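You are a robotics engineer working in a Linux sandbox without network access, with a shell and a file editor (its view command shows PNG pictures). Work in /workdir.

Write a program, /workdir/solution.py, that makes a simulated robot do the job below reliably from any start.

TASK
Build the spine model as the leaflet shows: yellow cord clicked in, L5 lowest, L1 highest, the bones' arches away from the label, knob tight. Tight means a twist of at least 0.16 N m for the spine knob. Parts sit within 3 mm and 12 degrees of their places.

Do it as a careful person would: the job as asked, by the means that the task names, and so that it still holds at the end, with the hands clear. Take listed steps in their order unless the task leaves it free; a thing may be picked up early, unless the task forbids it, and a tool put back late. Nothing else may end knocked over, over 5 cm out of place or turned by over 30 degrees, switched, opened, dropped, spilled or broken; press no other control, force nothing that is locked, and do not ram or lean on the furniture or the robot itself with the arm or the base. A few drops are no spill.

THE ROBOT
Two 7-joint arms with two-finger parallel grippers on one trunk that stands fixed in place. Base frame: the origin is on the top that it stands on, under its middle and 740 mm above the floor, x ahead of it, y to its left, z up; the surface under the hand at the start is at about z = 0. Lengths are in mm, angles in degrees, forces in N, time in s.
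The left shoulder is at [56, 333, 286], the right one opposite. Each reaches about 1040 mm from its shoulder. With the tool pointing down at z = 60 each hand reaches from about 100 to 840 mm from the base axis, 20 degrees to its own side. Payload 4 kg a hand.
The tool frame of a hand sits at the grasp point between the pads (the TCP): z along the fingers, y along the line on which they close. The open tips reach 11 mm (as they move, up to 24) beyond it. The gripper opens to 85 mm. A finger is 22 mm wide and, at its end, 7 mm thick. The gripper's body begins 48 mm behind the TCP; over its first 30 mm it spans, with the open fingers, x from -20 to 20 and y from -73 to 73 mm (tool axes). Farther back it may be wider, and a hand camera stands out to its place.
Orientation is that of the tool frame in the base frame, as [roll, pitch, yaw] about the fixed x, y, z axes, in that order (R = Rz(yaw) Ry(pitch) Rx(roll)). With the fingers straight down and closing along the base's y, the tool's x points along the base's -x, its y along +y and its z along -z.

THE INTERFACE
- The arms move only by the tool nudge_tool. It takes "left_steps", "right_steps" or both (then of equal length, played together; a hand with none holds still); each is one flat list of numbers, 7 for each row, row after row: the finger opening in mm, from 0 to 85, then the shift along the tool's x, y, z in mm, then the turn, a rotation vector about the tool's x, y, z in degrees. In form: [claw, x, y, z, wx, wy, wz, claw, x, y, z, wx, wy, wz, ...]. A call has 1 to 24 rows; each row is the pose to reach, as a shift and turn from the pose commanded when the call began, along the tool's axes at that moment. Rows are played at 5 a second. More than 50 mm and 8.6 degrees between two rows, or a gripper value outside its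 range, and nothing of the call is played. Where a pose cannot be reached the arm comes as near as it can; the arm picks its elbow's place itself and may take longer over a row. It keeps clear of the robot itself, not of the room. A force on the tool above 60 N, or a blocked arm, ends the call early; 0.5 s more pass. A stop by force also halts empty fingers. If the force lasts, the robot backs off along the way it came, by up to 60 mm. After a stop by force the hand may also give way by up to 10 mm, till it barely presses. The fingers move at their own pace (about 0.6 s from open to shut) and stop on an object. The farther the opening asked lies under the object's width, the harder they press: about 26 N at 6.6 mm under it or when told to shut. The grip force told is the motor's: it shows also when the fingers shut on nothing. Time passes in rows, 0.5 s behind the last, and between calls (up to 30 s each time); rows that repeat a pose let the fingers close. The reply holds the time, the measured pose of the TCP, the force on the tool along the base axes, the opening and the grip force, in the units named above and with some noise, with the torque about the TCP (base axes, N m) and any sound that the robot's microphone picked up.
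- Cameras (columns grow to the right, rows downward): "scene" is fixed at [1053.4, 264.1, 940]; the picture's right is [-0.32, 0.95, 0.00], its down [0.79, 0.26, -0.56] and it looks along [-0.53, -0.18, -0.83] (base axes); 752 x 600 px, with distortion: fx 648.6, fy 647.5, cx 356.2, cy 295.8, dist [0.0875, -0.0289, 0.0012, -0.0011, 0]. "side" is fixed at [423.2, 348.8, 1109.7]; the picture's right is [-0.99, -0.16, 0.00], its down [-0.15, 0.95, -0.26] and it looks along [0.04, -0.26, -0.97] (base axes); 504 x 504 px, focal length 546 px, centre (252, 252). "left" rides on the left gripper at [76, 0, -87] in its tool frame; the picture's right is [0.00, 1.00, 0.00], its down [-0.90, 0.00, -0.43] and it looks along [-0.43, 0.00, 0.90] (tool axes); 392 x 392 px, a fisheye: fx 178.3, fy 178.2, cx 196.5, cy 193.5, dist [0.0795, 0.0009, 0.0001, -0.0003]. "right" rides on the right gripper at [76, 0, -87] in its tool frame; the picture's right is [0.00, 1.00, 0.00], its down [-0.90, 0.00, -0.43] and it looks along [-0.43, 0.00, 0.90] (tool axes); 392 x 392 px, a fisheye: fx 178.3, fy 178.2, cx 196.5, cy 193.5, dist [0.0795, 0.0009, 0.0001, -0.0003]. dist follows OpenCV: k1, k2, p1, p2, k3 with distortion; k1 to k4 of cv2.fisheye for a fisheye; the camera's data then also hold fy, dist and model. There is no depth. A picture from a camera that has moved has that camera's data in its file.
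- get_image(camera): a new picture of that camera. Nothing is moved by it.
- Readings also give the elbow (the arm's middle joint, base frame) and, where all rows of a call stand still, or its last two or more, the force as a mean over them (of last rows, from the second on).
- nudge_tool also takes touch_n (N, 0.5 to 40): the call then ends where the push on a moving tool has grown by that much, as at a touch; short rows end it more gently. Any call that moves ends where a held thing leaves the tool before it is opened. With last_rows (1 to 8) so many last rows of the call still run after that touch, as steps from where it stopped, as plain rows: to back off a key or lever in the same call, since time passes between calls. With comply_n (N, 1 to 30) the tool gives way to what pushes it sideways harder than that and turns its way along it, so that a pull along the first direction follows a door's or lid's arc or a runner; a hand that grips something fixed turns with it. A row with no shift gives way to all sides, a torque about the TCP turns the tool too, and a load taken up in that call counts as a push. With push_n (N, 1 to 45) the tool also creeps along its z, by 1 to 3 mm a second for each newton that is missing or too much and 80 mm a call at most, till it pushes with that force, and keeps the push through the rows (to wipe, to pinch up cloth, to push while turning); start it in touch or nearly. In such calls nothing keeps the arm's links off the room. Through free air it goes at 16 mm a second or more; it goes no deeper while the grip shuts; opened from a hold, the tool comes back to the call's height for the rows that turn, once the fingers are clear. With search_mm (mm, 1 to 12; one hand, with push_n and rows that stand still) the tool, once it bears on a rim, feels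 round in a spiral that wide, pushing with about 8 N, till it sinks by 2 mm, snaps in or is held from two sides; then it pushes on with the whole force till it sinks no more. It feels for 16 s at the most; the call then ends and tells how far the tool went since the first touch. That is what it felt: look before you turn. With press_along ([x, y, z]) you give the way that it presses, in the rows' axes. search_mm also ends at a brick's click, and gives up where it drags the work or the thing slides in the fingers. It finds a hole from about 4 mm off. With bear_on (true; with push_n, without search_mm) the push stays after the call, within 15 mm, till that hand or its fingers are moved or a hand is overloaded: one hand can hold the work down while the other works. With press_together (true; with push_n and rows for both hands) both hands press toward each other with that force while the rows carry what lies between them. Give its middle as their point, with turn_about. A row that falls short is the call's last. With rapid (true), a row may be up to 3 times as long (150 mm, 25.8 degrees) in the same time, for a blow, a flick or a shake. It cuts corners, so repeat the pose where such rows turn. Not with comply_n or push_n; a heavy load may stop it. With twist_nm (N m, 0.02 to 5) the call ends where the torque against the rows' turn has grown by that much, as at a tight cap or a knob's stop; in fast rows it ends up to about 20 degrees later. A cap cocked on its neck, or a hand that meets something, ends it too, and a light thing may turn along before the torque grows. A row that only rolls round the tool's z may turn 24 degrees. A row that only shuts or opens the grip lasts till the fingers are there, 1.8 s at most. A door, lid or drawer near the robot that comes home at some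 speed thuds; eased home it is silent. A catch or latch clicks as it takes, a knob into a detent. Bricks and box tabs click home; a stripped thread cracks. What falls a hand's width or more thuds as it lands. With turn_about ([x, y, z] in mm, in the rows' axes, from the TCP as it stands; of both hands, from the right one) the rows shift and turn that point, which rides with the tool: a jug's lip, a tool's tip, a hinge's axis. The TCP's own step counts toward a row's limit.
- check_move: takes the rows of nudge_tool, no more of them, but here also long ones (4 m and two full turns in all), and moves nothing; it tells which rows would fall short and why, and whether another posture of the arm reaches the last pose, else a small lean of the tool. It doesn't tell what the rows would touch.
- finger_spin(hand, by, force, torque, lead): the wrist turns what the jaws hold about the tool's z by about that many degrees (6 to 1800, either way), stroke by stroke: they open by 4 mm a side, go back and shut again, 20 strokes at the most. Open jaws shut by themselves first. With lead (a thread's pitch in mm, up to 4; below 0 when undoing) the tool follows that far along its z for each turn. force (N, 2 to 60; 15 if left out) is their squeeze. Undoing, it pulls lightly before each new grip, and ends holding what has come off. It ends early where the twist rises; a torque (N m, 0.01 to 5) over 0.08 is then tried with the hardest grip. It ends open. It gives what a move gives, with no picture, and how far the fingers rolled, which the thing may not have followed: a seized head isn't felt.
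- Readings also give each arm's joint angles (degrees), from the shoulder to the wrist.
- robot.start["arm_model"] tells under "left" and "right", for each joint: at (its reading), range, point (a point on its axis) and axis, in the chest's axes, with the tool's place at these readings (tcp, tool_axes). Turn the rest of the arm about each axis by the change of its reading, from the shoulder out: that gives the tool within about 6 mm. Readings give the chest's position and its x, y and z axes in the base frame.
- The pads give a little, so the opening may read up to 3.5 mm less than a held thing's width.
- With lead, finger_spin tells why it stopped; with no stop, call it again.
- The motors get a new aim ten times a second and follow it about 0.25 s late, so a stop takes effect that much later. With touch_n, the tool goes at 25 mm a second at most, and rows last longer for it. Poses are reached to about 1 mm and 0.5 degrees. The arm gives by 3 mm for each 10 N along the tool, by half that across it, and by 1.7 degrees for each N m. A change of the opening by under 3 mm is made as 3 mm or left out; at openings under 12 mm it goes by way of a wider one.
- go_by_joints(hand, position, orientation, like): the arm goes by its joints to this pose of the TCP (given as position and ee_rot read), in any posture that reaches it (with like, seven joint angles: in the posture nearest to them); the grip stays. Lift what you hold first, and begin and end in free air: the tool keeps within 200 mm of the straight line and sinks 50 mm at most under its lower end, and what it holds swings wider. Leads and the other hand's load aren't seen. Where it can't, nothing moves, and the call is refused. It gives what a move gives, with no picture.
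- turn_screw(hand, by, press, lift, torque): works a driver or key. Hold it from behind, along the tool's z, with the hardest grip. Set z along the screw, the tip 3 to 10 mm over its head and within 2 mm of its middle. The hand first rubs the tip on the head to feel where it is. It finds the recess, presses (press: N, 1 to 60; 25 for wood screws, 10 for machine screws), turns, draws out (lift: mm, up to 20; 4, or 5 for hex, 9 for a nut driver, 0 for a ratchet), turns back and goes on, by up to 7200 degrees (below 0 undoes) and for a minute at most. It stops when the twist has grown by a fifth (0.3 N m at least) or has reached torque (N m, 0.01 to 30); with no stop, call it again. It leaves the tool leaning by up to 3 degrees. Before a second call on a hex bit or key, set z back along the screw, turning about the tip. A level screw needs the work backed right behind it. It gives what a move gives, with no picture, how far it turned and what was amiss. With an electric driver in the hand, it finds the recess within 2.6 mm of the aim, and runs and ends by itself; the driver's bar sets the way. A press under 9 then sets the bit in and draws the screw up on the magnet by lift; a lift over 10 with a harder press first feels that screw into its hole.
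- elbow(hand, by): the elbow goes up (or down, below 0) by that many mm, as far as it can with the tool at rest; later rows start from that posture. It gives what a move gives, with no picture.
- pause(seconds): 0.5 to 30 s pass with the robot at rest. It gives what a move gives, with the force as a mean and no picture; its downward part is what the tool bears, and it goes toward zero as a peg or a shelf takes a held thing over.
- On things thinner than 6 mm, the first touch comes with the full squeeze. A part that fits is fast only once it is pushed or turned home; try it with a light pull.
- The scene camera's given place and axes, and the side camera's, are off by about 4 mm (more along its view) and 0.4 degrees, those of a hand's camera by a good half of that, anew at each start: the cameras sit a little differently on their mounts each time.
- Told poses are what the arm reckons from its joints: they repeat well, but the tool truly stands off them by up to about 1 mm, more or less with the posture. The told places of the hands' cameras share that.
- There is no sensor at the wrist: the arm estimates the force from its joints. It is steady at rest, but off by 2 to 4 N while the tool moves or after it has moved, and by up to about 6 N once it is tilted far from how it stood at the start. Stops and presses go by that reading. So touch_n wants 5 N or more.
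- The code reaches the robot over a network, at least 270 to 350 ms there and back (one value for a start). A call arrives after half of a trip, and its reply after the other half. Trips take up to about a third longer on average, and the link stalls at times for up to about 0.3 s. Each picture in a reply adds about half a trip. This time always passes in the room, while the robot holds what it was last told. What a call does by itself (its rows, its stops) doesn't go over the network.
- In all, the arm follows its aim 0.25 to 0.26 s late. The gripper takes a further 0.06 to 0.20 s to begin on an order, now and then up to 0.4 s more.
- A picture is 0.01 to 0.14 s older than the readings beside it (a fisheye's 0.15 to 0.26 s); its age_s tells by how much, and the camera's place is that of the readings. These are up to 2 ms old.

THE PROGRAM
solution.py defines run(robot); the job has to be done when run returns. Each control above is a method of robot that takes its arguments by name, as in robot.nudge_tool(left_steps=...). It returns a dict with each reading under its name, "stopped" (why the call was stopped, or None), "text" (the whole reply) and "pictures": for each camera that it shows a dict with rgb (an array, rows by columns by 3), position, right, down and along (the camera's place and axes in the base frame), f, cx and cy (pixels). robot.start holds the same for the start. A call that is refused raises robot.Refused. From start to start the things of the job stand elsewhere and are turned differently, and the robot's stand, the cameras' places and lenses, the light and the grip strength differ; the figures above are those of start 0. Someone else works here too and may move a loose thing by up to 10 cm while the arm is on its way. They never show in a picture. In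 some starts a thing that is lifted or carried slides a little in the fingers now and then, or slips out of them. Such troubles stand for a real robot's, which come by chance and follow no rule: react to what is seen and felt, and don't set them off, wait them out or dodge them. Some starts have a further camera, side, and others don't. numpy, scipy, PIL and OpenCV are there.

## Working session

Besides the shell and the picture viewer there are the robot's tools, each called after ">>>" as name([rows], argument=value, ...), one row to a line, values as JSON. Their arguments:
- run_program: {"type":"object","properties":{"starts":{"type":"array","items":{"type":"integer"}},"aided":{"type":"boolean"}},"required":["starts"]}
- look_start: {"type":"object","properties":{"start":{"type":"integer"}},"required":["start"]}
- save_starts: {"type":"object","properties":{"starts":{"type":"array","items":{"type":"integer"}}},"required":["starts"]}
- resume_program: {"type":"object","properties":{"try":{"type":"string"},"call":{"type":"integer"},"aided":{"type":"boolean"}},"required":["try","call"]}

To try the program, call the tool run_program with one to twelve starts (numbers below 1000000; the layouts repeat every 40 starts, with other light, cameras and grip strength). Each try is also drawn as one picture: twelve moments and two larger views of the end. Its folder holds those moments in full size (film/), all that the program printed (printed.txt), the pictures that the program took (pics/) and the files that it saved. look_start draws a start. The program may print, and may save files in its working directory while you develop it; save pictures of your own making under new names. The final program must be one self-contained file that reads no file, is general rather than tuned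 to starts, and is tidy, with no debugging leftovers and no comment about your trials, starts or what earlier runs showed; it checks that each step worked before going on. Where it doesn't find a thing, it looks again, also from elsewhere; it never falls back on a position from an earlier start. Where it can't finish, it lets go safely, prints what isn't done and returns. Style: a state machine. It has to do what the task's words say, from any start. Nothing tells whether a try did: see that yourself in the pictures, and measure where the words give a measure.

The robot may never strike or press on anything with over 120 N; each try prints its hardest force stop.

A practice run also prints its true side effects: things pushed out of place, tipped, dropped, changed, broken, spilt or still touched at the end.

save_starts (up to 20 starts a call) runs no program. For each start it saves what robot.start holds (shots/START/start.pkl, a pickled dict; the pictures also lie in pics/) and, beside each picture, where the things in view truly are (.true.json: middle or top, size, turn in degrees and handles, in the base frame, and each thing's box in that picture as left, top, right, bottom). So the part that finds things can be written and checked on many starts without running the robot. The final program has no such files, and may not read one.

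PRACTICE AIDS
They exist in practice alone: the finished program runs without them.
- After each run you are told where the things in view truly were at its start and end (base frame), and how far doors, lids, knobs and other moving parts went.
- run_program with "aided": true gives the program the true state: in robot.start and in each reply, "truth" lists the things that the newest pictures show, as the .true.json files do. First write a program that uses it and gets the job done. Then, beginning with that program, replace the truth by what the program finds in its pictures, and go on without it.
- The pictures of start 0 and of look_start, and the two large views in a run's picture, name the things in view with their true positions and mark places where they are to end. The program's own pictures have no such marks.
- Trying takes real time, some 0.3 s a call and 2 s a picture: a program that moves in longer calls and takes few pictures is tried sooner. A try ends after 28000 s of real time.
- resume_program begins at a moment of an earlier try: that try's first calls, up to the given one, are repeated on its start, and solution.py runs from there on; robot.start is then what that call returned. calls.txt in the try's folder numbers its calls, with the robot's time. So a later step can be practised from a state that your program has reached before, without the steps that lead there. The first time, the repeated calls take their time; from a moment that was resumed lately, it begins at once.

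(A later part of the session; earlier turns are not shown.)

```bash
cd /workdir; cat src/50_find.py; cat devhooks.py
```

```text
CELL = 4.0
TABLE = np.stack(np.broadcast_arrays(np.arange(-40, 1120, CELL)[:, None], np.arange(-380, 381, CELL), 0.0), -1)


def likeness(picture, shape, spots, yaws):
    """How much each spot and turn looks like the shape, from 0 to 1."""
    turns = np.array([turn("z", yaw) for yaw in yaws])

    def seen(image, local):
        return picture.sample(image, spots[:, None, None] + np.einsum("tij,nj->tni", turns, local - shape.middle))

    inside = sum(share * seen(picture.looks[look], points).mean(-1) for look, share, points in shape.probes)
    ground = 1 - picture.looks[shape.probes[0][0]] if spots[0, 2] else picture.looks["wood"]
    beside = np.maximum(seen(ground, shape.around), seen(ground, shape.around + shape.height * UP)).mean(-1)
    return (inside / sum(probe[1] for probe in shape.probes) * beside) ** 1.5


def match(pictures, shape, centre, span):
    """How much the best place near the centre, and at its height, looks like the shape, and that place."""
    yaws = np.arange(0, max(shape.period, 1), 15.0)
    for step in (span / 3, span / 9):
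        grid = np.arange(-3, 3.1) * step
        spots = np.array([centre + [x, y, 0] for x in grid for y in grid])
        scores = np.mean([likeness(picture, shape, spots, yaws) for picture in pictures], axis=0)
        best = yaws[np.argmax(scores.max(0))]
        turned = wrap(yaws - best, max(shape.period, 1))
        top = np.maximum(scores - scores.max() + 0.04, 0) * (np.abs(turned) < 40)
        centre, yaw = at(top.sum(1) @ spots / top.sum(), centre[2]), best + top.sum(0) @ turned / top.sum()
        yaws = yaw + (np.arange(-12, 12.1, 3) if shape.period else np.zeros(1))
    return float(scores.max()), Place(centre - turn("z", yaw) @ shape.middle, yaw)


def shows(picture, shape, spot):
    points = at(spot, shape.height) + circle(2 * shape.radius)
    return picture.steepness(at(spot, 0)) > 0.58 and picture.sees(points).mean() > 0.9


def views_of(pictures, shape, spot):
    """The pictures that show the spot, the steepest view first."""
    return sorted((picture for picture in pictures if shows(picture, shape, spot)),
                  key=lambda picture: -picture.steepness(at(spot, 0)))


def measure(picture, thing, span=9.0):
    """The fit of a thing's outline near its known place, or None where it is not there."""
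    shape = thing.shape
    if shape is STAND:
        fit = Fit(picture, STAND, thing.place, ON_TABLE[:2], (5, 3, 1.5))
    elif shape is CORD:
        fit = Fit(picture, CORD, thing.place, ON_TABLE if thing.fallen else ON_TABLE[:2], (6, 3, 1.5))
    else:
        score, place = match([picture], shape, thing.centre(), span)
        if score < 0.35:
            return None
        fit = Fit(picture, shape, place)
    return fit if fit.share > 0.3 else None


def find_blobs(pictures, shape, z):
    """Spots at that height where any of the pictures shows a patch of about the shape's colour and size."""
    spots, sigma, points = [], shape.radius / CELL / 2, TABLE + (z + shape.height) * UP
    for picture in pictures:
        chart = picture.sample(picture.looks[shape.probes[0][0]], points) * picture.sees(points)
        blobs = ndimage.gaussian_filter(chart, sigma) - ndimage.gaussian_filter(chart, 2.2 * sigma)
        for spot in points[(blobs == ndimage.maximum_filter(blobs, int(3 * sigma))) & (blobs > 0.12)]:
            if shows(picture, shape, spot) and all(apart(spot, other) > 10 for other in spots):
                spots.append(at(spot, z))
    return spots


def find_all(pictures, shape):
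    """Every place on the table that may hold the shape, as (likeness, place), the likeliest first."""
    matches = []
    for spot in find_blobs(pictures, shape, 0):
        pair = [match([picture], shape, spot, 8 + shape.radius / 4) for picture in views_of(pictures, shape, spot)[:2]]
        score, place = max(pair, key=lambda m: m[0])
        matches.append((0.75 * score + 0.25 * min(m[0] for m in pair), place))
    found = []
    for score, place in sorted(matches, key=lambda m: -m[0]):
        if all(apart(place(shape.middle), other(shape.middle)) > shape.radius for _, other in found):
            found.append((score, place))
    return found


def find_raised(pictures, shape, spot):
    """Places near the spot at which the shape lies on top of something, as (likeness, place)."""
    found = []
    for seed in find_blobs(pictures, shape, 16):
        views = views_of(pictures, shape, seed)[:4]
        if apart(seed, spot) < 130 and len(views) > 1:
            heights = np.arange(-10.0, 45, 4)
            scores = np.array([match(views, shape, at(seed, z), 8 + shape.radius / 4)[0] for z in heights])
            top = np.maximum(scores - scores.max() + 0.05, 0)
            found.append(match(views, shape, at(seed, top @ heights / top.sum()), 8 + shape.radius / 4))
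    return [(score, place.moved([0, 0, RAISED_SLACK / 2, 0, 0, 0])) for score, place in found if place.p[2] > 5]


def colour_misfit(picture, shape, place):
    """How far the colour of a vertebra's three tips is from that of the shape."""
    points = place(shape.tips[:, None] + np.r_[circle(5, count=6), circle(10, count=8)])
    colours = np.stack([picture.sample(picture.red, points), picture.sample(picture.blue, points)], -1)
    plain = np.array([-0.08, 0.12])
    way = (shape.tip_colour - plain) / np.linalg.norm(shape.tip_colour - plain)
    along = (colours - plain) @ way
    aside = np.abs((colours - plain) @ [-way[1], way[0]])
    return -float(np.sort(along - 2 * aside, axis=1)[:, -3:].mean())


def find_cord(pictures):
    """How much the likeliest place looks like the cord standing in its block, and that place."""
    def score(spots):
        total, count = 0.0, 0.0
        for picture in pictures:
            shaft, over = spots[..., None, :] + column(42, 178)[::2], spots[..., None, :] + column(200, 214)
            total += (picture.sample(picture.looks["yellow"], shaft) * picture.sees(shaft)).mean(-1)
            total -= 0.3 * picture.sample(picture.looks["yellow"], over).mean(-1)
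            count += picture.sees(shaft).mean(-1)
        return total / np.maximum(count, 0.8 * min(len(pictures), 2))

    spots = TABLE.reshape(-1, 3)
    centre = spots[np.argmax(score(spots))]
    spots = centre + np.array([(x, y, 0) for x in range(-6, 7) for y in range(-6, 7)])
    scores = score(spots)
    return float(scores.max()), Place(at(spots[scores > scores.max() - 0.05].mean(0), CORD_IN_BLOCK))


def find_fallen_cord(pictures):
    """How much the likeliest place looks like the cord lying on the table or across something, and that place."""
    def place(x):
        R = turn("z", x[3]) @ turn("y", x[4])
        return Place(x[:3] - CORD.height / 2 * R[:, 2], R=R)

    def score(x):
        shaft = place(x)(np.linspace(2, CORD.height - 2, 40)[:, None] * UP)
        return np.mean([picture.sample(image, shaft).mean() for picture, image in zip(views, images)])

    patches, count = ndimage.label(ndimage.gaussian_filter(table_chart(pictures, "yellow"), 2) > 0.08)
    patch = TABLE[patches == 1 + np.argmax(np.bincount(patches.ravel(), minlength=2)[1:])]
    views = [view for view in pictures if count and view.steepness(patch.mean(0)) > 0.7 and view.sees(patch).mean() > 0.9]
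    if len(views) < 2:
        return 0.0, None
    x = np.r_[at(patch.mean(0), 10), bearing(np.linalg.svd(patch - patch.mean(0), full_matrices=False)[2][0]), 90]
    for blur in (5, 2, 1):
        images = [ndimage.gaussian_filter(picture.looks["yellow"], blur) for picture in views]
        x = minimize(lambda x: -score(x), x, method="Nelder-Mead",
                     options={"initial_simplex": x + blur * np.r_[np.zeros((1, 5)), np.eye(5)]}).x
    if place(x)([[0, 0, 0], [0, 0, CORD.height]])[:, 2].max() < 10:
        x[[2, 4]] = 4.5, 90
    return float(score(x)) * (abs(x[4] - 90) < 40), place(x)


def table_chart(pictures, look):
    """A look as the pictures show it on the table, steep views counting most."""
    total, weights = 0.0, 1e-3
    for picture in pictures:
        weight = picture.sees(TABLE) * (picture.position[2] / np.linalg.norm(TABLE - picture.position, axis=2)) ** 6
        total, weights = total + weight * picture.sample(picture.looks[look], TABLE), weights + weight
    return total / weights


def find_leaflet(pictures):
    """How well the leaflet's front edge shows on the table, and the place of its middle."""
    chart = (table_chart(pictures, "pale") - table_chart(pictures, "wood")).astype(np.float32)
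    grid = np.arange(-60, 61) * CELL
    best = (-1.0, None)
    for yaw in np.arange(0, 360, 2.0):
        x, y = (np.add.outer(grid * axis[0], grid * axis[1]) for axis in turn("z", yaw).T[:2])
        face = (np.abs(x) < 208) & (y > 2) & (y < 40)
        table = (np.abs(x) < 235) & (y > -22) & (y < 14) & ((np.abs(x) > 214) | (y < -2))
        scores = cv2.filter2D(chart, -1, (face / face.sum() - table / table.sum()) / 2, borderType=cv2.BORDER_CONSTANT)
        if scores.max() > best[0]:
            best = (float(scores.max()), Place(TABLE.reshape(-1, 3)[scores.argmax()], yaw))
    return best


def measure_stand(picture, place):
    """The stand's place near the given one, or None, and whether the label has confirmed it."""
    base = measure(picture, Thing(STAND, place))
    if base is None:
        return None, False
    label = Fit(picture, LABEL, base.place, np.r_[ON_TABLE[2:], [[*base.place.R[:, 1], 0, 0, 0]]])
    note('stand', base.place.p, base.share, label.place.p, label.place.yaw, label.share)  # DEV
    return (label.place, True) if label.share > 0.75 else (base.place, False)


def find_stand(pictures, known=None):
    """The stand's place, wherever it is and however it is turned, or None."""
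    seeds = [place for score, place in find_all(pictures, STAND)[:2] if score > 0.25]
    for seed in [known] * (known is not None) + seeds:
        for picture in views_of(pictures, STAND, seed.p):
            place, _ = measure_stand(picture, seed)
            if place is not None:
                turned = max((Place(place.p, yaw) for yaw in range(0, 360, 3)), key=lambda q:
                             picture.sample(picture.looks["cream"], q(LABEL.face)).mean()
                             + picture.sample(picture.looks["dark"], q(LABEL.around)).mean())
                place, confirmed = measure_stand(picture, turned)
                if confirmed:
                    return place
    return None


def measure_hold(picture, shape, place, p, R):
    """The place of a held part in the tool frame (p, R). It counts as level unless it has plainly slid."""
    def fitted(freedoms, start):
        return Fit(picture, shape, start, np.c_[freedoms[:, :3] @ R.T, freedoms[:, 3:] @ R.T], (6, 4, 2.5, 1.5), pivot)

    pivot = p + 14 * R[:, 2]
    freedoms = {CORD: AS_SWUNG, KNOB: AS_GRIPPED}.get(shape, AS_SLID)
    fit = fitted(freedoms, place)
    if fit.share < 0.7:
        slides = product((-4, 0, 4), (-4, 0, 4), (-12, 0, 12)) if freedoms is AS_SLID else product((-5, 5), [0], [0])
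        starts = [place.moved(np.r_[R @ [x, 0, z], tilt * R[:, 1]], pivot) for x, z, tilt in slides]
        fit = max([fit] + [fitted(freedoms, start) for start in starts], key=lambda fit: fit.share)
    before, after = place.within(p, R), fit.place.within(p, R)
    tilt = Rotation.from_matrix(after.R @ before.R.T).as_rotvec(degrees=True)[1]
    note('held', shape.name, fit.share, after.p - before.p, Rotation.from_matrix(after.R @ before.R.T).as_rotvec(degrees=True))  # DEV
    sunk = abs(after.p[2] - before.p[2]) > 2.6 and shape is not DISC
    if freedoms is AS_SLID and abs(tilt) < (5.5 if shape is DISC else 2.6) and not sunk:
        fit = max(fitted(AS_GRIPPED, place), fit, key=lambda f: f.share - 0.2 * (f is fit))
    return fit.place.within(p, R)


def find_mount(pictures, things, mount):
    """The camera mount with which the pictures agree on where the things are. Corrects their places too."""
    for _ in range(2):
        fits = {thing: list(filter(None, (measure(picture, thing)
                                          for picture in views_of(pictures, thing.shape, thing.centre()))))
                for thing in things}
        things = sorted((thing for thing in things if len(fits[thing]) > 1), key=lambda thing: -len(fits[thing]))[:7]
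        if not things:
            raise Setback("too little is in view to check the camera")
        places, mount, scatter = agree([fits[thing] for thing in things], mount)
        for thing, place in zip(things, places):
            thing.place = Place(place.p, thing.place.yaw if thing.shape is STAND else place.yaw)
        for picture in pictures:
            picture.remount(mount)
    note('mount', mount, scatter, [(t.shape.name, len(fits[t])) for t in things])  # DEV
    if scatter > 0.5:
        raise Setback("the camera's pictures do not agree")
    return mount


def is_seated(picture, shape, place):
    """Whether the picture shows the part at its place on the stand."""
    look, _, points = shape.probes[0]
    image = picture.looks[look] * (1 - picture.looks["blue"] * (shape in VERTEBRAE))
    score = picture.sample(image, place(points)).mean()
    note('seated', shape.name, score, -colour_misfit(picture, shape, place) if shape in VERTEBRAE else '')  # DEV
    return score > 0.65 and colour_misfit(picture, shape, place) < 0 if shape in VERTEBRAE else score > 0.5


def find_parts(pictures, wanted, stand, ghosts, trouble):
    """The wanted parts, as far as the pictures show them.

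    ghosts: spots where a near look has found nothing; trouble: a spot where the next part may lie on something."""
    kinds = [shape if shape not in VERTEBRAE else VERTEBRAE[2] for shape in wanted if shape is not CORD]
    seen = [(score + 0.15 * (kind is SACRUM), Thing(kind, place)) for kind in set(kinds)
            for score, place in find_all(pictures, kind) if score > 0.42]
    if trouble is not None and wanted[0] is not CORD:
        seen += [(score + 0.3, Thing(kinds[0], place))
                 for score, place in find_raised(pictures, kinds[0], trouble) if score > 0.6]
    seen = [(score - 0.25 * sum(np.linalg.norm(thing.centre() - ghost) < 15 for ghost in ghosts), thing)
            for score, thing in seen]
    things = []
    for score, thing in sorted(seen, key=lambda entry: -entry[0]):
        free = all(apart(thing.centre(), other.centre()) > 0.7 * max(thing.shape.radius, other.shape.radius) + 8
                   for other in things) and apart(thing.centre(), stand.p) > (30 if thing.raised else STAND.radius)
        if thing.shape in kinds and free and score > 0.2 and abs(thing.centre()[1]) < TABLE_SIDE:
            kinds.remove(thing.shape)
            things.append(thing)
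    bones, levels = [thing for thing in things if thing.shape in VERTEBRAE], [s for s in wanted if s in VERTEBRAE]
    misfits = [[np.mean([colour_misfit(picture, shape, bone.place)
                         for picture in views_of(pictures, shape, bone.centre())[:2]] or 0) for shape in levels]
               for bone in bones]
    for bone, level in zip(*linear_sum_assignment(np.reshape(misfits, (len(bones), len(levels))))):
        bones[bone].shape = levels[level]
    if CORD in wanted:
        score, place = find_cord(pictures)
        if apart(place.p, stand(SACRUM.socket)) < 8:
            place = Place(at(place.p, CORD_SEAT))
        if trouble is not None and score < 0.8:
            score, place = max((score, place), find_fallen_cord(pictures), key=lambda m: m[0])
        things += [Thing(CORD, place)] * (score >= 0.55)
    return things


import pickle as _pk, traceback as _tb, time as _tm
_LOG, _PICS, _J = [], [], {}


def _f(v):
    if isinstance(v, (float, np.floating)): return f"{v:.2f}" if abs(v) < 10 else f"{v:.1f}"
    if isinstance(v, np.ndarray): return "[" + " ".join(_f(float(x)) for x in v.ravel()) + "]"
    if isinstance(v, (list, tuple)): return "(" + " ".join(_f(x) for x in v) + ")"
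    return str(v)


def note(*a):
    j = _J.get('j')
    t = max(float(x.reply.get('time', 0)) for x in j.arms) if j else 0
    _LOG.append(f"{t:.0f} p{len(_PICS) - 1} " + " ".join(_f(x) for x in a))
    if not j: print(_LOG[-1])
    else: open('log.txt', 'a').write(_LOG[-1] + "\n")


_look = Arm.look
def _look2(self):
    P = _look(self); j = _J['j']
    d = dict(P.data); d['rgb'] = cv2.imencode('.png', np.ascontiguousarray(d['rgb']))[1]
    pl = lambda q: None if q is None else (q.p.copy(), q.R.copy())
    _PICS.append(dict(pic=d, arm=self.name, mount=self.mount.copy(), width=self.width(), pose=self.measured(), state=_J.get('s'),
                      built=len(j.layout.built), stand=pl(j.layout.stand), hold=pl(j.hold), shape=j.plan and j.plan.thing.shape.name,
                      place=j.plan and pl(j.plan.thing.place), loose=[(t.shape.name, pl(t.place)) for t in j.layout.loose]))
    return P
Arm.look = _look2

_follow = Arm.follow
def _follow2(self, *a, **k):
    ok = _follow(self, *a, **k)
    extra = [x for x in self.reply['text'].split('chest axes')[-1].split('\n')[1:] if x and 'changed by as much' not in x]
    if extra: note('  reply', _J.get('s'), self.measured()[0], self.width(), [x[:150] for x in extra])
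    return ok
Arm.follow = _follow2

def _wrap_state(name):
    f = getattr(Job, name)
    def g(self):
        _J['s'] = name
        try: return f(self)
        except (Setback, self.robot.Refused) as e:
            note('SETBACK', name, e); raise
    setattr(Job, name, g)
for _s in State:
    if _s is not State.END: _wrap_state(_s.name.lower())


def run(robot):
    j = _J['j'] = Job(robot); t0 = _tm.time()
    try:
        j.run()
    except Exception:
        print(_tb.format_exc()[-900:]); note(_tb.format_exc())
    note('real', _tm.time() - t0)
    _pk.dump(_PICS, open('pics.pkl', 'wb'))
```

```bash
cd /workdir; cat src/60_plan.py
```

```text
def finger_reach(opening):
    """How far the fingertips stand beyond the TCP."""
    return np.sqrt(57 ** 2 - (opening / 2 - 5.5) ** 2) - 32.6


def hand_boxes(opening):
    """The hand as boxes in the tool frame (low corner, high corner), mirrored about y = 0."""
    half, tip = opening / 2, finger_reach(opening)
    return np.array([[(-11, half, tip - 37), (11, half + 8.5, tip)],
                     [(-19, -1, -48), (19, min(half + 32, 75), tip - 33)],
                     [(-20, -1, -80), (20, 73, -48)],
                     [(-38, -1, -100), (38, 66, -78)],
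                     [(-47, -1, -360), (47, 47, -100)],
                     [(38, -1, -135), (102, 20, -75)],
                     [(0, -1, -175), (82, 47, -125)]])


def padded(points, margin):
    return np.c_[points, np.full(len(points), margin)]


ROBOT_BODY = np.concatenate([padded(column(0, 600)[::3], 28), padded(column(0, 60)[::3], 46)]
                            + [padded(column(0, 300)[::3] + [60, y, 0], 48) for y in (-330, 330)])
REAR_WALL_X = -90.0
BOWS = (0, 30, -30, 60, -60, 100, -100)
NEIGHBOUR_Y, NEIGHBOUR_Z = -420.0, 280.0


def hand_gap(pose, opening, obstacles):
    """The least room between the hand and the obstacles, the table, the wall or the next workplace."""
    boxes, obstacles = hand_boxes(opening), np.r_[obstacles, ROBOT_BODY]
    low = pose.p + np.array([(boxes[1:] * side * axis).min(1).sum(1) for side in ([1, 1, 1], [1, -1, 1])
                             for axis in pose.R]).reshape(2, 3, -1).min(0).T
    table = low[:, 2].min() - 8
    room = min(low[:, 0].min() - REAR_WALL_X, np.maximum(low[:, 1] - NEIGHBOUR_Y, low[:, 2] - NEIGHBOUR_Z).min())
    local = (obstacles[:, :3] - pose.p) @ pose.R
    local[:, 1] = np.abs(local[:, 1])
    outside = np.maximum(np.maximum(boxes[:, None, 0] - local, local - boxes[:, None, 1]), 0)
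    return min(table + 10 * (table > 0), room, float((np.linalg.norm(outside, axis=2) - obstacles[:, 3]).min()))


def point_gap(points, obstacles):
    return float((distance.cdist(points, obstacles[:, :3]) - obstacles[:, 3]).min())


def path_gap(arm, path, opening, obstacles, load=None):
    """The least room along a path for the hand, the arm and a load given in the tool frame."""
    gap, tall = np.inf, obstacles[obstacles[:, 2] > 100]
    for a, b in zip(path, path[1:]):
        for pose in line(a, b, 16.0):
            gap = min(gap, hand_gap(pose, opening, obstacles), point_gap(arm.links(pose), tall) - 46)
            if load is not None:
                gap = min(gap, point_gap(pose.p + load @ pose.R.T, np.r_[obstacles, ROBOT_BODY]) - 5)
            if gap < 0:
                return gap
    return gap


def overflight(path, load, obstacles):
    """How much of a path a load spends high up or over other things and the table's edges."""
    points = np.array([pose.p + load[::3] @ pose.R.T for pose in path])
    heights = points[..., 2].min(1)
    room = cKDTree(obstacles[:, :2]).query(points[..., :2])[0].min(1)
    room = np.minimum(room, TABLE_SIDE - 15 - np.abs(points[..., 1]).max(1))
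    return float(np.sum((ramp(room - heights / 15, 28, 6) + 0.1) * (1 + heights / 150)))


class Grip:
    """A way to hold a part: where the pads meet it, the hand's turn and tilt, and the fingertips' height."""

    def __init__(self, point, yaw, width, floor, opening, tilt=0.0, skew=0.0, slack=2.0, effort=0.0):
        self.point, self.yaw, self.tilt, self.skew = np.array(point, float), yaw + skew, tilt, skew
        self.width, self.floor, self.opening, self.slack = width, floor, opening, slack
        self.effort = effort + abs(tilt) / 20 + (skew / 15) ** 2 + max(tilt, 0) / 25

    def pose(self, place):
        """The tool pose that has the middle of the pads, at the height of the contact, on the point."""
        yaw, angle = place.yaw + self.yaw, np.radians(abs(self.tilt))
        depth, slope = self.point[2] - self.floor, max(np.tan(angle), 1e-6)
        middle = (min(depth / slope, 22 / np.cos(angle) - depth * slope) - depth * slope) / 2
        tip = place(at(self.point, self.floor + 11 * np.sin(angle)))
        tip = tip + np.sign(self.tilt) * (11 * np.cos(angle) - middle) * heading(yaw)
        return Pose(tip, yaw, self.tilt).back(finger_reach(self.width))

    def holds(self, width):
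        return abs(width - self.width) < self.slack

    def meant(self, place):
        """The part's place as this grip takes it."""
        return place


class EndGrip(Grip):
    """A grip near either end of the fallen cord, so tilted that the hand can swing the cord upright."""

    def __init__(self, from_end, reverse, tilt):
        super().__init__((0, 0, CORD.height - from_end), 0, 8.0, 0, 24, tilt, slack=3, effort=from_end / 30)
        self.reverse = reverse

    def pose(self, place):
        tip = place(self.point - [11 * np.cos(np.radians(self.tilt)) - 3.5, 0, 0])
        return Pose(tip, place.yaw, self.tilt - place.lean).back(finger_reach(self.width))

    def meant(self, place):
        return Place(place([0, 0, CORD.height]), R=place.R * [1, -1, -1]) if self.reverse else place


def working_grips(thing):
    """Grips that let the part be put in its place."""
    shape = thing.shape
    if thing.raised:
        return []
    if thing.fallen:
        return [EndGrip(*choice) for choice in product((18, 35, 52, 70), (False, True), (45, 55, 38))]
    if shape is DISC:
        return [Grip((0, 0, 5), yaw, 48.8, 1.2, 60) for yaw in (90, 270)]
    if shape is SACRUM:
        return [Grip((0, 11, 28), yaw, 55.2, 13, 72) for yaw in (0, 180)]
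    if shape is KNOB:
        return [Grip((0, 0, 9), yaw, 29.2, 4, 44) for yaw in range(0, 360, 20)]
    if shape is CORD:
        return [Grip((0, 0, 167), yaw, 8.0, 153, 32, slack=3) for yaw in range(0, 360, 20)]
    return [Grip((0, 0, 14), yaw, shape.width - 0.1, 5, shape.width + 14, slack=1.4, effort=effort)
            for yaw, effort in ((90, 0.0), (270, 0.6))]


def fetching_grips(shape):
    """Any grips that will do to carry the part to a better spot."""
    if shape is DISC:
        handles = [((0, 0, 5), 90, 41, 1.2, 60, 10), ((0, 0, 5), 0, 39, 1.2, 54, 10)]
    elif shape is SACRUM:
        handles = [((0, 11, 28), 0, 62, 12, 82, 10)]
    elif shape is KNOB:
        handles = [((0, 0, 8), yaw, 29, 2, 44, 3) for yaw in (0, 60, 120)]
    elif shape is CORD:
        handles = []
    else:
        handles = [((0, -1, 14), 90, shape.width - 2, 4, shape.width + 12, 5), ((0, 64, 13), 90, 10, 3, 30, 7),
                   ((43, 32, 19.5), 10, 9, 3, 24, 6.5), ((-43, 32, 19.5), -10, 9, 3, 24, 6.5)]
    return [Grip(point, yaw + flip, width, floor, opening, tilt, skew, slack)
            for point, yaw, width, floor, opening, slack in handles for flip in (0, 180)
            for tilt in (0, -15, -25, -35, -42, -49, -56, -63, 15, 30, 45)
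            for skew in (range(-40, 41, 10) if shape is DISC else range(-32, 33, 8))]


class Layout:
    """What is known of the things on the table and on the stand."""

    def __init__(self):
        self.loose, self.built, self.failed_grasps, self.ghosts = [], [], [], []
        self.stand = self.leaflet = self.block = self.bare = self.trouble = None

    def seat(self):
        """The height at which the next part comes to rest on the rod."""
        return STAND.height + sum(shape.height for shape in self.built if shape is not CORD)

    def on_stand(self, z, local=(0, 0, 0), turned=0.0):
        return Place(at(self.stand(local), z), self.stand.yaw + turned)

    def next_place(self):
        """Where the next part is to end."""
        if STEPS[len(self.built)] is CORD:
            return self.on_stand(CORD_SEAT, SACRUM.socket)
        return self.on_stand(self.seat())

    def model(self):
        parts, z = [padded(self.stand(STAND.solid), 3), padded(self.stand(column(28, 242)), 14)], STAND.height
        for shape in self.built:
            if shape is CORD:
                parts.append(Thing(CORD, self.on_stand(CORD_SEAT, SACRUM.socket)).solid(14))
            else:
                parts.append(Thing(shape, self.on_stand(z)).solid(8))
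                z += shape.height
        return np.concatenate(parts)

    def obstacles(self, without=None):
        """Points to keep clear of, each with its margin."""
        parts = [self.model()]
        parts += [thing.solid(2.5 if thing.shape is not CORD else 7 if thing.fallen else 14) for thing in self.loose if thing is not without]
        if self.block is not None:
            parts.append(padded(self.block(CORD.block), 3))
        if self.leaflet is not None:
            parts.append(padded(self.leaflet(LEAFLET), np.minimum(8 + LEAFLET[:, 2] / 10, 17)))
        return np.concatenate(parts)

    def free_spots(self, thing):
        """Bare spots of the table with room around them for the hand, whichever way the thing lies."""
        obstacles = np.r_[self.obstacles(thing), ROBOT_BODY + [0, 0, 0, 90]]
        spots = TABLE[self.bare][::7]
        room = distance.cdist(spots[:, :2], obstacles[:, :2]) - obstacles[:, 3]
        needed = np.where(obstacles[:, 2] > 60, 125, thing.shape.radius + 28)
        return spots[(room > needed).all(1) & (spots[:, 0] > 200)]

    def failures(self, grasp):
        """How often much the same grasp has failed."""
        return sum(np.linalg.norm(grasp.p - other.p) < 20 and np.trace(grasp.R.T @ other.R) > 2.8
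                   for other in self.failed_grasps)


class Plan:
    """How one part is picked up, and where the hand then takes it: to the stand or, as a fetch, to a better spot."""

    def __init__(self, arm, thing, grip, effort):
        self.arm, self.thing, self.grip, self.effort = arm, thing, grip, effort
        self.fetch = False
        self.way_out = None

    @property
    def place(self):
        return self.grip.meant(self.thing.place)

    @property
    def grasp(self):
        return self.arm.wound(self.grip.pose(self.place))

    def way_in(self, layout):
        """The way to the grasp, or None where something stands in it."""
        grasp, obstacles = self.grasp, layout.obstacles(self.thing)
        hover = grasp.back(HOVER)
        way = self.arm.route(self.arm.pose, hover)
        clear = (path_gap(self.arm, [hover, grasp], self.grip.opening, obstacles) > 0
                 and path_gap(self.arm, way, 85, np.r_[obstacles, self.thing.solid(1)]) > 0)
        return way + [grasp] if clear else None

    def ways_out(self, layout, arms, start):
        """Clear ways for the held part, first those that pass over the fewest things."""
        grasp, shape, obstacles = self.grasp, self.thing.shape, layout.obstacles(self.thing)
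        solid = self.thing.place(np.r_[shape.solid, shape.solid * [1, 1, 0]])
        load = (solid - grasp.p) @ grasp.R
        obstacles[:, 3] = np.minimum(obstacles[:, 3], distance.cdist(obstacles[:, :2], solid[:, :2]).min(1) - 7)
        for goal in islice(goals_on_table(layout, arms, self), 3) if self.fetch else goals_on_stand(layout, self):
            ways = sorted(([start] + way for way in self.ways_to(goal, start, layout.stand)),
                          key=lambda way: overflight(way, load, obstacles))
            yield from islice((way for way in ways if all(map(self.arm.reaches, way[1:])) and path_gap(
                self.arm, way if self.fetch else way[:-1], self.grip.width, obstacles, load) > 0), 3)

    def ways_to(self, goal, start, stand):
        """A part is carried low and raised only beside the stand. The cord hangs too low to pass over the rod."""
        arm, side = self.arm, bearing(start.p - stand.p)
        if self.fetch:
            goal = goal.moved(LIFT * UP)
            yield from (arm.arc(start, goal, bow) for bow in BOWS)
        elif self.thing.shape is CORD:
            sweep = wrap(bearing(goal.p - stand.p) - side)
            stops = [Pose(at(stand.p, 285) + 45 * heading(side + share * sweep), goal.yaw, goal.tilt)
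                     for share in np.linspace(0, 1, 2 + int(abs(sweep) / 40))]
            yield arm.route(start, stops[0]) + stops[1:] + line(stops[-1], goal)
        else:
            for reach, turned in product((125, 150, 175, 205), range(-75, 76, 25)):
                spot = at(stand.p, start.p[2]) + reach * heading(side + turned)
                stop = Pose(spot, bearing(spot - arm.shoulder) + arm.sign * arm.roll(goal))
                if reach < apart(start.p, stand.p) + 30:
                    yield from (arm.arc(start, stop, bow) + arm.route(stop, goal) for bow in BOWS)
        yield arm.route(start, goal)


def plans_for(layout, arms, thing, grips):
    """The plans that leave the hand room at the part, the easiest first."""
    others = layout.obstacles(thing)
    near = others[np.linalg.norm(others[:, :2] - thing.place.p[:2], axis=1) < 420]
    near, tall = np.r_[near, thing.solid(0.8)], others[others[:, 2] > 100]
    plans = []
    for arm in arms:
        for grip in grips:
            plan = Plan(arm, thing, grip, grip.effort + 0.7 * arm.parked)
            grasp = plan.grasp
            if not (arm.reaches(grasp) and arm.reaches(grasp.back(HOVER))) or layout.failures(grasp) > 1:
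                continue
            if min(hand_gap(grasp, grip.opening, near), point_gap(arm.links(grasp), tall) - 46) > 0:
                room = min(hand_gap(grasp, grip.opening, others), point_gap(arm.links(grasp), tall) - 60)
                plan.effort += max(0, 1 - room / 12) + max(0, abs(arm.roll(grasp) - 170) - 145) / 15
                plan.effort += max(0, 1 - (arm.span - arm.stretch(grasp)) / 20) + 2 * layout.failures(grasp)
                plans.append(plan)
    return plans


def goals_on_stand(layout, plan):
    """The hand's poses that hold the part just above its way onto the stand."""
    shape, grip = plan.thing.shape, plan.grip
    if shape is CORD:
        places = [layout.on_stand(SOCKET_TOP + 14, SACRUM.socket, 270 + skew - grip.yaw)
                  for skew in (0, -16, 16) + (-40, 40, -65, 65) * plan.thing.fallen]
    elif shape is KNOB:
        facing = bearing(layout.stand.p - plan.arm.shoulder) - layout.stand.yaw - grip.yaw
        places = [layout.on_stand(OVER_STUD, turned=facing + plan.arm.sign * roll) for roll in (180, 120, 240)]
    else:
        places = [layout.on_stand(OVER_STUD, turned=turned) for turned in np.arange(0, 360, shape.period)]
        places.sort(key=lambda place: abs(wrap(place.yaw + grip.yaw - layout.stand.yaw - 90)))
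    return list(filter(plan.arm.reaches, (plan.arm.wound(grip.pose(place)) for place in places)))


def goals_on_table(layout, arms, plan):
    """The hand's poses that set a fetched part down where an arm that works at the stand can pick it up."""
    arm, thing = plan.arm, plan.thing
    workers = [a for a in arms if 225 < apart(layout.stand.p, a.shoulder) < 660]
    spots = [spot for spot in layout.free_spots(thing) if any(320 < apart(spot, a.shoulder) < 650 for a in workers)]
    obstacles = layout.obstacles(thing)
    for spot in sorted(spots, key=lambda spot: apart(spot, thing.centre()))[:400:4]:
        swing = bearing(spot - arm.shoulder) - bearing(thing.centre() - arm.shoulder)
        for yaw in thing.place.yaw + swing + np.array([0, 30, -30]):
            pose = arm.wound(plan.grip.pose(Place(spot - turn("z", yaw) @ thing.shape.middle, yaw)))
            if arm.reaches(pose) and apart(arm.wrist(pose), arm.shoulder) > 290:
                way = [pose.moved(LIFT * UP), pose, pose.back(HOVER)]
                if path_gap(arm, way, plan.grip.opening, obstacles) > 4:
                    yield pose
                    break


def options(layout, arms, things):
    """Plans for any one of the things: first those that go straight to the stand, then fetches."""
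    plans = [plan for thing in things for plan in plans_for(layout, arms, thing, working_grips(thing))]
    plans.sort(key=lambda plan: plan.effort + np.interp(apart(plan.thing.centre(), layout.stand.p), [0, 200, 600], [0, 5, 8]))
    yield from (plan for plan in plans if goals_on_stand(layout, plan))
    plans = [plan for thing in things for plan in plans_for(layout, arms, thing, fetching_grips(thing.shape))]
    for plan in sorted(plans, key=lambda plan: (plan.effort // 1.5, plan.arm.parked, plan.effort)):
        plan.fetch = True
        yield plan


def close_views(layout, arm):
    """Sets of poses from which the camera sees one thing from nearby and from three sides, the best set first."""
    sets = []
    for thing in layout.loose:
        facing = bearing(thing.centre() - arm.shoulder)
        poses = [Pose(at(thing.centre(), thing.shape.height + 55), facing + arm.sign * roll) for roll in (30, 150, 270)]
        if thing.shape is not CORD and 330 < apart(thing.centre(), arm.shoulder) < 640:
            room = path_gap(arm, [arm.above(poses[0])] + poses + [arm.above(poses[2])], 85, layout.obstacles())
            sets += [(min(room, 30) + 25 * (thing.shape is DISC), poses)] * (room > 8)
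    return [poses for _, poses in sorted(sets, key=lambda entry: -entry[0])]
```

```bash
cd /workdir; for s in 64 65 66 67 68 69; do echo == $s; grep -E "SETBACK|CHAOS|SLIP|search|survey" runs/025_start$s/log.txt | cut -c1-330 | head -24; done
```

```text
== 64
36 p4 survey 5 [600.9 11.5 0.00] 83.0 leaflet 0.92 [756.0 -184.0 0.00] -176.0 ((sacrum [350.6 264.5]) (disc [208.5 -207.7]) (L3 [579.8 207.3]) (disc [480.9 63.3]) (disc [478.8 -17.5]) (disc [418.0 178.6]) (L2 [454.4 -138.2]) (disc [394.2 74.1]) (L5 [751.5 69.4]) (L4 [775.9 -75.7]) (disc [184.0 95.1]) (L1 [905.8 131.8]) (knob [41
171 p18 CHAOS any cord [283.3 -14.4 126.7]
172 p18 SETBACK carry test release
296 p31 survey 13 [595.6 11.2 0.00] 83.1 leaflet 0.91 [756.0 -180.0 0.00] -176.0 ((disc [412.8 178.7]) (disc [202.5 -207.4]) (disc [177.2 95.8]) (disc [388.7 73.9]) (disc [475.7 63.3]) (L4 [771.6 -76.0]) (L5 [746.6 69.0]) (disc [473.3 -17.6]) (L3 [575.5 207.1]) (knob [405.5 -9.57]) (L2 [454.3 -133.4]) (L1 [900.3 133.2]))
296 p31 SETBACK choose the cord is not to be seen
430 p44 survey 13 [595.8 11.0 0.00] 83.3 leaflet 0.90 [756.0 -180.0 0.00] -176.0 ((disc [202.4 -207.4]) (disc [388.6 73.7]) (disc [412.9 178.2]) (disc [177.6 95.2]) (disc [475.5 63.2]) (disc [473.1 -17.7]) (L3 [575.2 207.0]) (L5 [746.5 69.0]) (L4 [772.0 -75.5]) (L2 [453.9 -132.6]) (knob [405.3 -9.85]) (L1 [899.7 132.2]))
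430 p44 SETBACK choose the cord is not to be seen
  File "solution.py", line 1380, in survey
== 65
35 p4 survey 5 [471.3 42.3 0.00] -175.2 leaflet 0.92 [724.0 -184.0 0.00] 180.0 ((sacrum [417.5 -127.1]) (disc [252.2 -149.6]) (disc [250.9 47.5]) (disc [348.5 -29.3]) (disc [484.0 203.5]) (disc [403.5 173.5]) (disc [374.0 274.1]) (L2 [665.3 -59.2]) (L5 [790.7 190.8]) (L4 [797.8 -31.5]) (L3 [649.9 97.2]) (knob [222.8 150.0]) (L1 
170 p18 CHAOS any cord [260.6 -53.4 127.6]
172 p18 SETBACK carry test release
  File "solution.py", line 1380, in survey
== 66
36 p4 survey 5 [530.2 164.6 0.00] -148.3 leaflet 0.90 [688.0 -188.0 0.00] -174.0 ((sacrum [350.1 -175.3]) (disc [135.1 -194.5]) (disc [189.9 224.8]) (disc [282.4 66.3]) (disc [394.9 151.6]) (disc [505.9 31.5]) (disc [145.1 44.3]) (L5 [808.8 -72.5]) (knob [168.4 130.4]) (L3 [709.3 109.9]) (L2 [557.2 -79.6]) (L4 [676.3 -70.9]) (L1
143 p15 SETBACK thread the stand is not where it was
196 p24 survey 8 [604.1 165.4 0.00] -145.8 leaflet 0.90 [688.0 -192.0 0.00] -174.0 ((sacrum [408.1 -123.4]) (disc [284.3 62.7]) (disc [397.9 148.6]) (disc [507.9 28.9]) (disc [136.3 -198.2]) (disc [191.2 222.6]) (disc [146.8 42.6]) (knob [169.5 128.1]) (L4 [679.7 -73.8]) (L5 [808.8 -74.9]) (L2 [555.1 -81.4]) (L3 [714.4 107.8]) (
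290 p30 CHAOS any cord [164.3 -40.8 127.8]
292 p30 SETBACK carry test release
316 p37 survey 7 [604.2 165.5 0.00] -146.0 leaflet 0.90 [688.0 -192.0 0.00] -174.0 ((disc [137.1 -197.9]) (disc [191.2 222.3]) (disc [284.1 62.9]) (disc [397.7 148.7]) (disc [506.8 28.6]) (disc [146.2 42.0]) (knob [169.7 127.0]) (L5 [808.1 -74.4]) (L3 [712.8 107.8]) (L4 [679.0 -74.0]) (L2 [555.3 -81.6]) (L1 [940.9 42.6]) (cord [
452 p50 CHAOS block disc [143.2 -45.1 45.3]
454 p50 SETBACK carry test release
479 p57 survey 7 [603.7 164.6 0.00] -146.0 leaflet 0.90 [688.0 -192.0 0.00] -174.0 ((disc [142.1 -44.3 34.7]) (disc [137.3 -198.0]) (disc [146.4 41.8]) (disc [190.7 222.5]) (disc [284.0 62.6]) (disc [397.8 148.8]) (knob [169.1 127.8]) (L5 [809.0 -75.1]) (L4 [679.2 -73.8]) (L3 [713.2 107.2]) (L2 [555.1 -81.7]) (L1 [941.0 41.8]))
553 p63 CHAOS same L5 [703.4 -51.0 45.4]
554 p63 SETBACK carry test release
590 p71 survey 8 [604.2 164.5 0.00] -145.8 leaflet 0.90 [688.0 -192.0 0.00] -174.0 ((L5 [678.9 -51.1 26.1]) (disc [283.9 62.2]) (disc [136.7 -197.8]) (disc [146.7 42.6]) (disc [190.6 222.5]) (L2 [555.8 -81.7]) (disc [126.7 -36.6]) (L1 [941.7 41.9]) (knob [169.2 127.4]) (L3 [714.3 107.9]) (L4 [878.3 -194.2]))
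690 p79 CHAOS same disc [155.0 60.1 45.3]
692 p79 SETBACK carry test release
725 p87 survey 8 [604.0 164.7 0.00] -145.7 leaflet 0.90 [688.0 -192.0 0.00] -174.0 ((disc [142.1 -44.1 34.5]) (disc [147.3 42.0]) (disc [191.4 222.5]) (disc [137.2 -197.8]) (L4 [681.6 -73.8]) (L2 [554.9 -82.0]) (L3 [713.3 106.8]) (disc [161.3 106.0]) (L1 [940.9 42.1]) (knob [171.7 138.6]))
== 67
34 p4 survey 5 [476.1 -64.5 0.00] 3.51 leaflet 0.91 [816.0 -168.0 0.00] 174.0 ((sacrum [327.8 -46.7]) (L2 [621.6 -74.1]) (L4 [799.0 -74.4]) (L5 [786.4 182.5]) (disc [529.8 134.5]) (disc [276.3 105.1]) (disc [577.6 248.5]) (disc [379.1 128.6]) (L1 [939.3 16.6]) (L3 [631.8 75.8]) (knob [210.0 -205.0]) (disc [196.0 251.2]) (disc [1
170 p18 CHAOS any cord [413.0 -50.3 126.3]
172 p18 SETBACK carry test release
  File "solution.py", line 1380, in survey
== 68
33 p4 survey 5 [434.6 34.3 0.00] -172.2 leaflet 0.90 [704.0 -188.0 0.00] 180.0 ((disc [403.4 -196.6]) (disc [297.1 157.9]) (disc [285.8 -169.9]) (L4 [725.8 -89.1]) (L2 [599.6 -84.2]) (disc [202.8 39.9]) (disc [213.6 -55.8]) (L5 [619.4 56.4]) (L3 [437.5 203.9]) (L1 [873.7 159.9]) (disc [172.3 221.2]) (knob [279.0 47.1]) (sacrum [
154 p16 SETBACK approach the sacrum is not where it was
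182 p23 survey 7 [436.0 33.2 0.00] -172.5 leaflet 0.91 [704.0 -188.0 0.00] 180.0 ((disc [286.5 -169.7]) (disc [402.7 -197.5]) (disc [215.4 -58.0]) (disc [299.1 157.5]) (disc [205.7 36.6]) (disc [175.5 220.0]) (L4 [725.1 -90.8]) (L3 [438.0 203.2]) (L5 [618.8 54.2]) (L2 [597.0 -85.4]) (L1 [874.4 157.3]) (knob [280.4 44.3]) (sacrum
305 p31 CHAOS any cord [437.7 6.53 126.8]
307 p31 SETBACK carry test release
416 p44 survey 13 [435.4 32.9 0.00] -173.1 leaflet 0.91 [704.0 -188.0 0.00] 180.0 ((disc [215.3 -57.8]) (disc [205.2 37.1]) (disc [286.0 -169.6]) (disc [402.5 -198.3]) (knob [280.0 44.6]) (L3 [437.8 202.8]) (disc [175.1 219.4]) (disc [298.7 157.2]) (L5 [618.6 53.5]) (L4 [725.1 -89.7]) (L2 [597.1 -86.2]) (L1 [874.2 157.9]))
416 p44 SETBACK choose the cord is not to be seen
530 p57 survey 13 [435.5 32.5 0.00] -172.7 leaflet 0.91 [704.0 -188.0 0.00] 180.0 ((L3 [437.5 203.1]) (disc [216.1 -58.1]) (disc [286.6 -169.6]) (disc [206.2 36.6]) (disc [298.5 157.0]) (knob [280.5 44.0]) (disc [403.0 -197.3]) (disc [174.9 219.6]) (L5 [619.8 55.0]) (L4 [726.2 -90.1]) (L1 [875.6 157.4]) (L2 [597.5 -85.8]))
530 p57 SETBACK choose the cord is not to be seen
664 p70 survey 13 [436.0 32.7 0.00] -172.6 leaflet 0.91 [704.0 -188.0 0.00] 180.0 ((disc [205.2 36.9]) (disc [215.3 -57.8]) (disc [286.6 -169.5]) (disc [298.7 157.4]) (disc [402.9 -197.9]) (L3 [437.5 203.2]) (disc [175.2 219.6]) (knob [280.2 44.2]) (L1 [874.0 157.2]) (L5 [618.7 54.2]) (L2 [597.6 -85.0]) (L4 [725.9 -88.8]))
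664 p70 SETBACK choose the cord is not to be seen
781 p83 survey 13 [435.5 33.0 0.00] -173.2 leaflet 0.91 [704.0 -188.0 0.00] 180.0 ((disc [205.3 36.9]) (disc [215.3 -57.6]) (disc [286.7 -169.5]) (L3 [437.2 202.9]) (disc [298.2 157.1]) (knob [280.0 44.7]) (disc [175.2 219.6]) (disc [403.0 -197.2]) (L4 [725.3 -90.4]) (L5 [619.6 55.0]) (L1 [874.6 156.7]) (L2 [596.9 -86.2]))
781 p83 SETBACK choose the cord is not to be seen
830 p91 survey 8 [435.6 32.9 0.00] -172.9 leaflet 0.91 [704.0 -188.0 0.00] 180.0 ((disc [215.3 -58.1]) (disc [298.6 157.6]) (disc [286.0 -169.7]) (disc [205.1 36.5]) (disc [402.9 -197.8]) (disc [174.9 220.3]) (L4 [725.1 -90.2]) (L3 [437.6 203.3]) (L2 [597.6 -85.3]) (knob [280.3 44.2]) (L5 [618.5 55.2]) (L1 [875.8 157.8]) (cord [
830 p91 SETBACK choose the cord is out of reach
959 p104 survey 13 [435.7 32.8 0.00] -173.0 leaflet 0.92 [704.0 -188.0 0.00] 180.0 ((disc [205.3 36.8]) (disc [215.3 -58.2]) (disc [403.0 -197.3]) (disc [286.8 -169.8]) (L3 [438.0 203.3]) (disc [175.2 219.4]) (disc [298.2 157.2]) (knob [279.9 44.1]) (L5 [619.0 55.1]) (L2 [597.1 -86.0]) (L4 [725.6 -89.7]) (L1 [874.1 157.1]))
959 p104 SETBACK choose the cord is not to be seen
1110 p117 survey 13 [435.6 32.9 0.00] -173.1 leaflet 0.92 [704.0 -188.0 0.00] 180.0 ((disc [215.5 -58.0]) (disc [205.6 36.8]) (disc [403.0 -197.8]) (disc [286.4 -169.4]) (disc [175.2 219.9]) (L3 [437.1 203.0]) (disc [298.5 157.4]) (knob [280.0 44.4]) (L4 [724.9 -91.0]) (L5 [618.4 54.3]) (L2 [596.8 -85.1]) (L1 [874.0 157.3]))
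1110 p117 SETBACK choose the cord is not to be seen
1266 p130 survey 13 [435.7 32.5 0.00] -172.8 leaflet 0.91 [704.0 -188.0 0.00] 180.0 ((disc [205.4 36.9]) (disc [215.4 -58.1]) (disc [286.9 -169.6]) (L3 [438.0 203.2]) (disc [403.2 -197.9]) (disc [298.4 157.2]) (disc [175.3 219.5]) (knob [280.2 44.3]) (L2 [596.2 -86.1]) (L5 [619.4 54.7]) (L4 [724.8 -89.9]) (L1 [874.0 157.6]))
1266 p130 SETBACK choose the cord is not to be seen
== 69
35 p4 survey 5 [511.5 25.7 0.00] 178.9 leaflet 0.91 [732.0 -188.0 0.00] 178.0 ((sacrum [381.6 -145.8]) (disc [452.4 149.2]) (disc [318.4 -2.30]) (disc [164.5 -134.3]) (disc [341.3 89.8]) (disc [631.9 152.6]) (disc [272.7 239.2]) (L2 [533.6 -109.3]) (L3 [733.9 -106.9]) (L4 [483.4 249.2]) (knob [292.9 -60.9]) (L1 [891.2 -88.0]) (L
171 p18 CHAOS any cord [443.9 -17.2 127.9]
172 p18 SETBACK carry test release
202 p26 survey 8 [509.9 27.3 0.00] 178.6 leaflet 0.91 [728.0 -184.0 0.00] 178.0 ((disc [340.2 91.9]) (disc [450.6 152.1]) (disc [269.9 241.2]) (disc [316.3 -0.36]) (disc [630.3 154.9]) (knob [290.7 -59.1]) (L5 [772.3 77.9]) (disc [168.3 -133.8]) (L4 [481.3 252.0]) (L1 [895.5 -84.7]) (L3 [732.4 -103.8]) (L2 [536.4 -105.4]) (cord 
386 p46 CHAOS same L5 [499.1 269.2 43.7]
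387 p46 SETBACK carry test release
421 p54 survey 8 [509.8 27.3 0.00] 178.5 leaflet 0.91 [728.0 -184.0 0.00] 178.0 ((L5 [465.3 284.5 17.1]) (disc [270.7 240.7]) (disc [340.5 91.6]) (disc [315.8 0.45]) (disc [167.2 -133.7]) (L3 [732.9 -103.9]) (disc [629.7 154.5]) (L2 [538.2 -105.6]) (L1 [896.0 -84.1]) (knob [290.8 -58.9]) (L4 [1122.5 182.8]))
459 p56 SETBACK pick the grip on the L5 is 59.2 mm wide
498 p64 survey 8 [509.5 27.3 0.00] 178.2 leaflet 0.90 [728.0 -184.0 0.00] 178.0 ((L5 [467.1 283.4 18.5]) (disc [339.7 91.1]) (disc [270.2 240.9]) (disc [629.9 154.2]) (disc [316.7 0.44]) (L2 [537.9 -105.0]) (L1 [896.1 -83.4]) (L3 [732.5 -104.2]) (knob [291.8 -59.2]) (disc [167.5 -133.6]) (L4 [530.5 -211.5]))
520 p66 SETBACK approach this is not the L5
552 p74 survey 8 [509.5 27.4 0.00] 178.0 leaflet 0.90 [728.0 -184.0 0.00] 178.0 ((L5 [467.0 284.0 17.6]) (disc [270.6 240.9]) (disc [340.1 91.8]) (disc [316.1 -0.13]) (disc [629.9 154.3]) (L3 [732.7 -104.6]) (L2 [538.1 -105.4]) (disc [167.3 -133.2]) (L1 [896.0 -84.8]) (knob [291.7 -59.4]) (L4 [531.1 -211.1]))
581 p76 SETBACK approach this is not the L5
612 p84 survey 8 [509.8 27.1 0.00] 178.9 leaflet 0.90 [728.0 -184.0 0.00] 178.0 ((L5 [467.1 284.2 17.5]) (disc [270.7 240.7]) (disc [340.4 91.2]) (disc [316.3 0.61]) (disc [629.3 154.3]) (L3 [732.8 -104.7]) (L2 [538.1 -105.9]) (L1 [896.0 -84.2]) (knob [291.3 -59.2]) (disc [167.2 -133.0]) (L4 [531.2 -211.4]))
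633 p86 SETBACK approach the L5 is not where it was
664 p94 survey 8 [509.7 27.6 0.00] 178.6 leaflet 0.90 [728.0 -184.0 0.00] 178.0 ((disc [270.3 240.5]) (disc [340.2 90.8]) (disc [629.8 154.2]) (disc [315.8 0.29]) (L3 [732.5 -104.1]) (L2 [538.0 -105.7]) (knob [291.0 -59.0]) (L1 [896.6 -84.3]) (L5 [467.4 284.4 16.7]) (disc [167.4 -132.8]) (L4 [1123.1 179.8]))
693 p96 SETBACK approach the L5 is not where it was
741 p107 survey 11 [509.6 27.5 0.00] 179.1 leaflet 0.90 [728.0 -184.0 0.00] 178.0 ((disc [270.5 240.7]) (disc [340.1 91.7]) (L2 [537.6 -105.4]) (L3 [732.7 -104.0]) (disc [316.2 0.25]) (disc [629.7 153.9]) (knob [291.1 -59.1]) (L1 [896.6 -84.3]) (disc [168.7 -133.4]) (L5 [472.2 287.6]) (L4 [531.3 -211.2]))
774 p109 SETBACK approach the L5 is not where it was
824 p120 survey 11 [509.2 26.9 0.00] 178.7 leaflet 0.90 [728.0 -184.0 0.00] 178.0 ((disc [270.8 240.5]) (disc [339.8 91.0]) (disc [315.9 0.58]) (disc [630.0 153.9]) (disc [168.2 -133.5]) (knob [290.2 -59.3]) (L1 [896.2 -84.5]) (L3 [731.7 -104.3]) (L2 [536.8 -106.0]) (L5 [472.6 286.9]) (L4 [530.4 -211.4]))
847 p122 SETBACK approach the L5 is not where it was
905 p135 survey 13 [509.3 27.6 0.00] 178.9 leaflet 0.91 [728.0 -184.0 0.00] 178.0 ((disc [339.7 91.1]) (disc [270.0 240.8]) (disc [316.1 -0.25]) (disc [168.1 -133.6]) (disc [630.0 154.1]) (L1 [896.0 -85.1]) (L2 [537.8 -105.9]) (L3 [733.9 -104.1]) (knob [289.4 -58.9]) (L4 [80.0 -310.9]) (L5 [531.1 -211.3]))
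936 p137 SETBACK approach the L5 is not where it was
```

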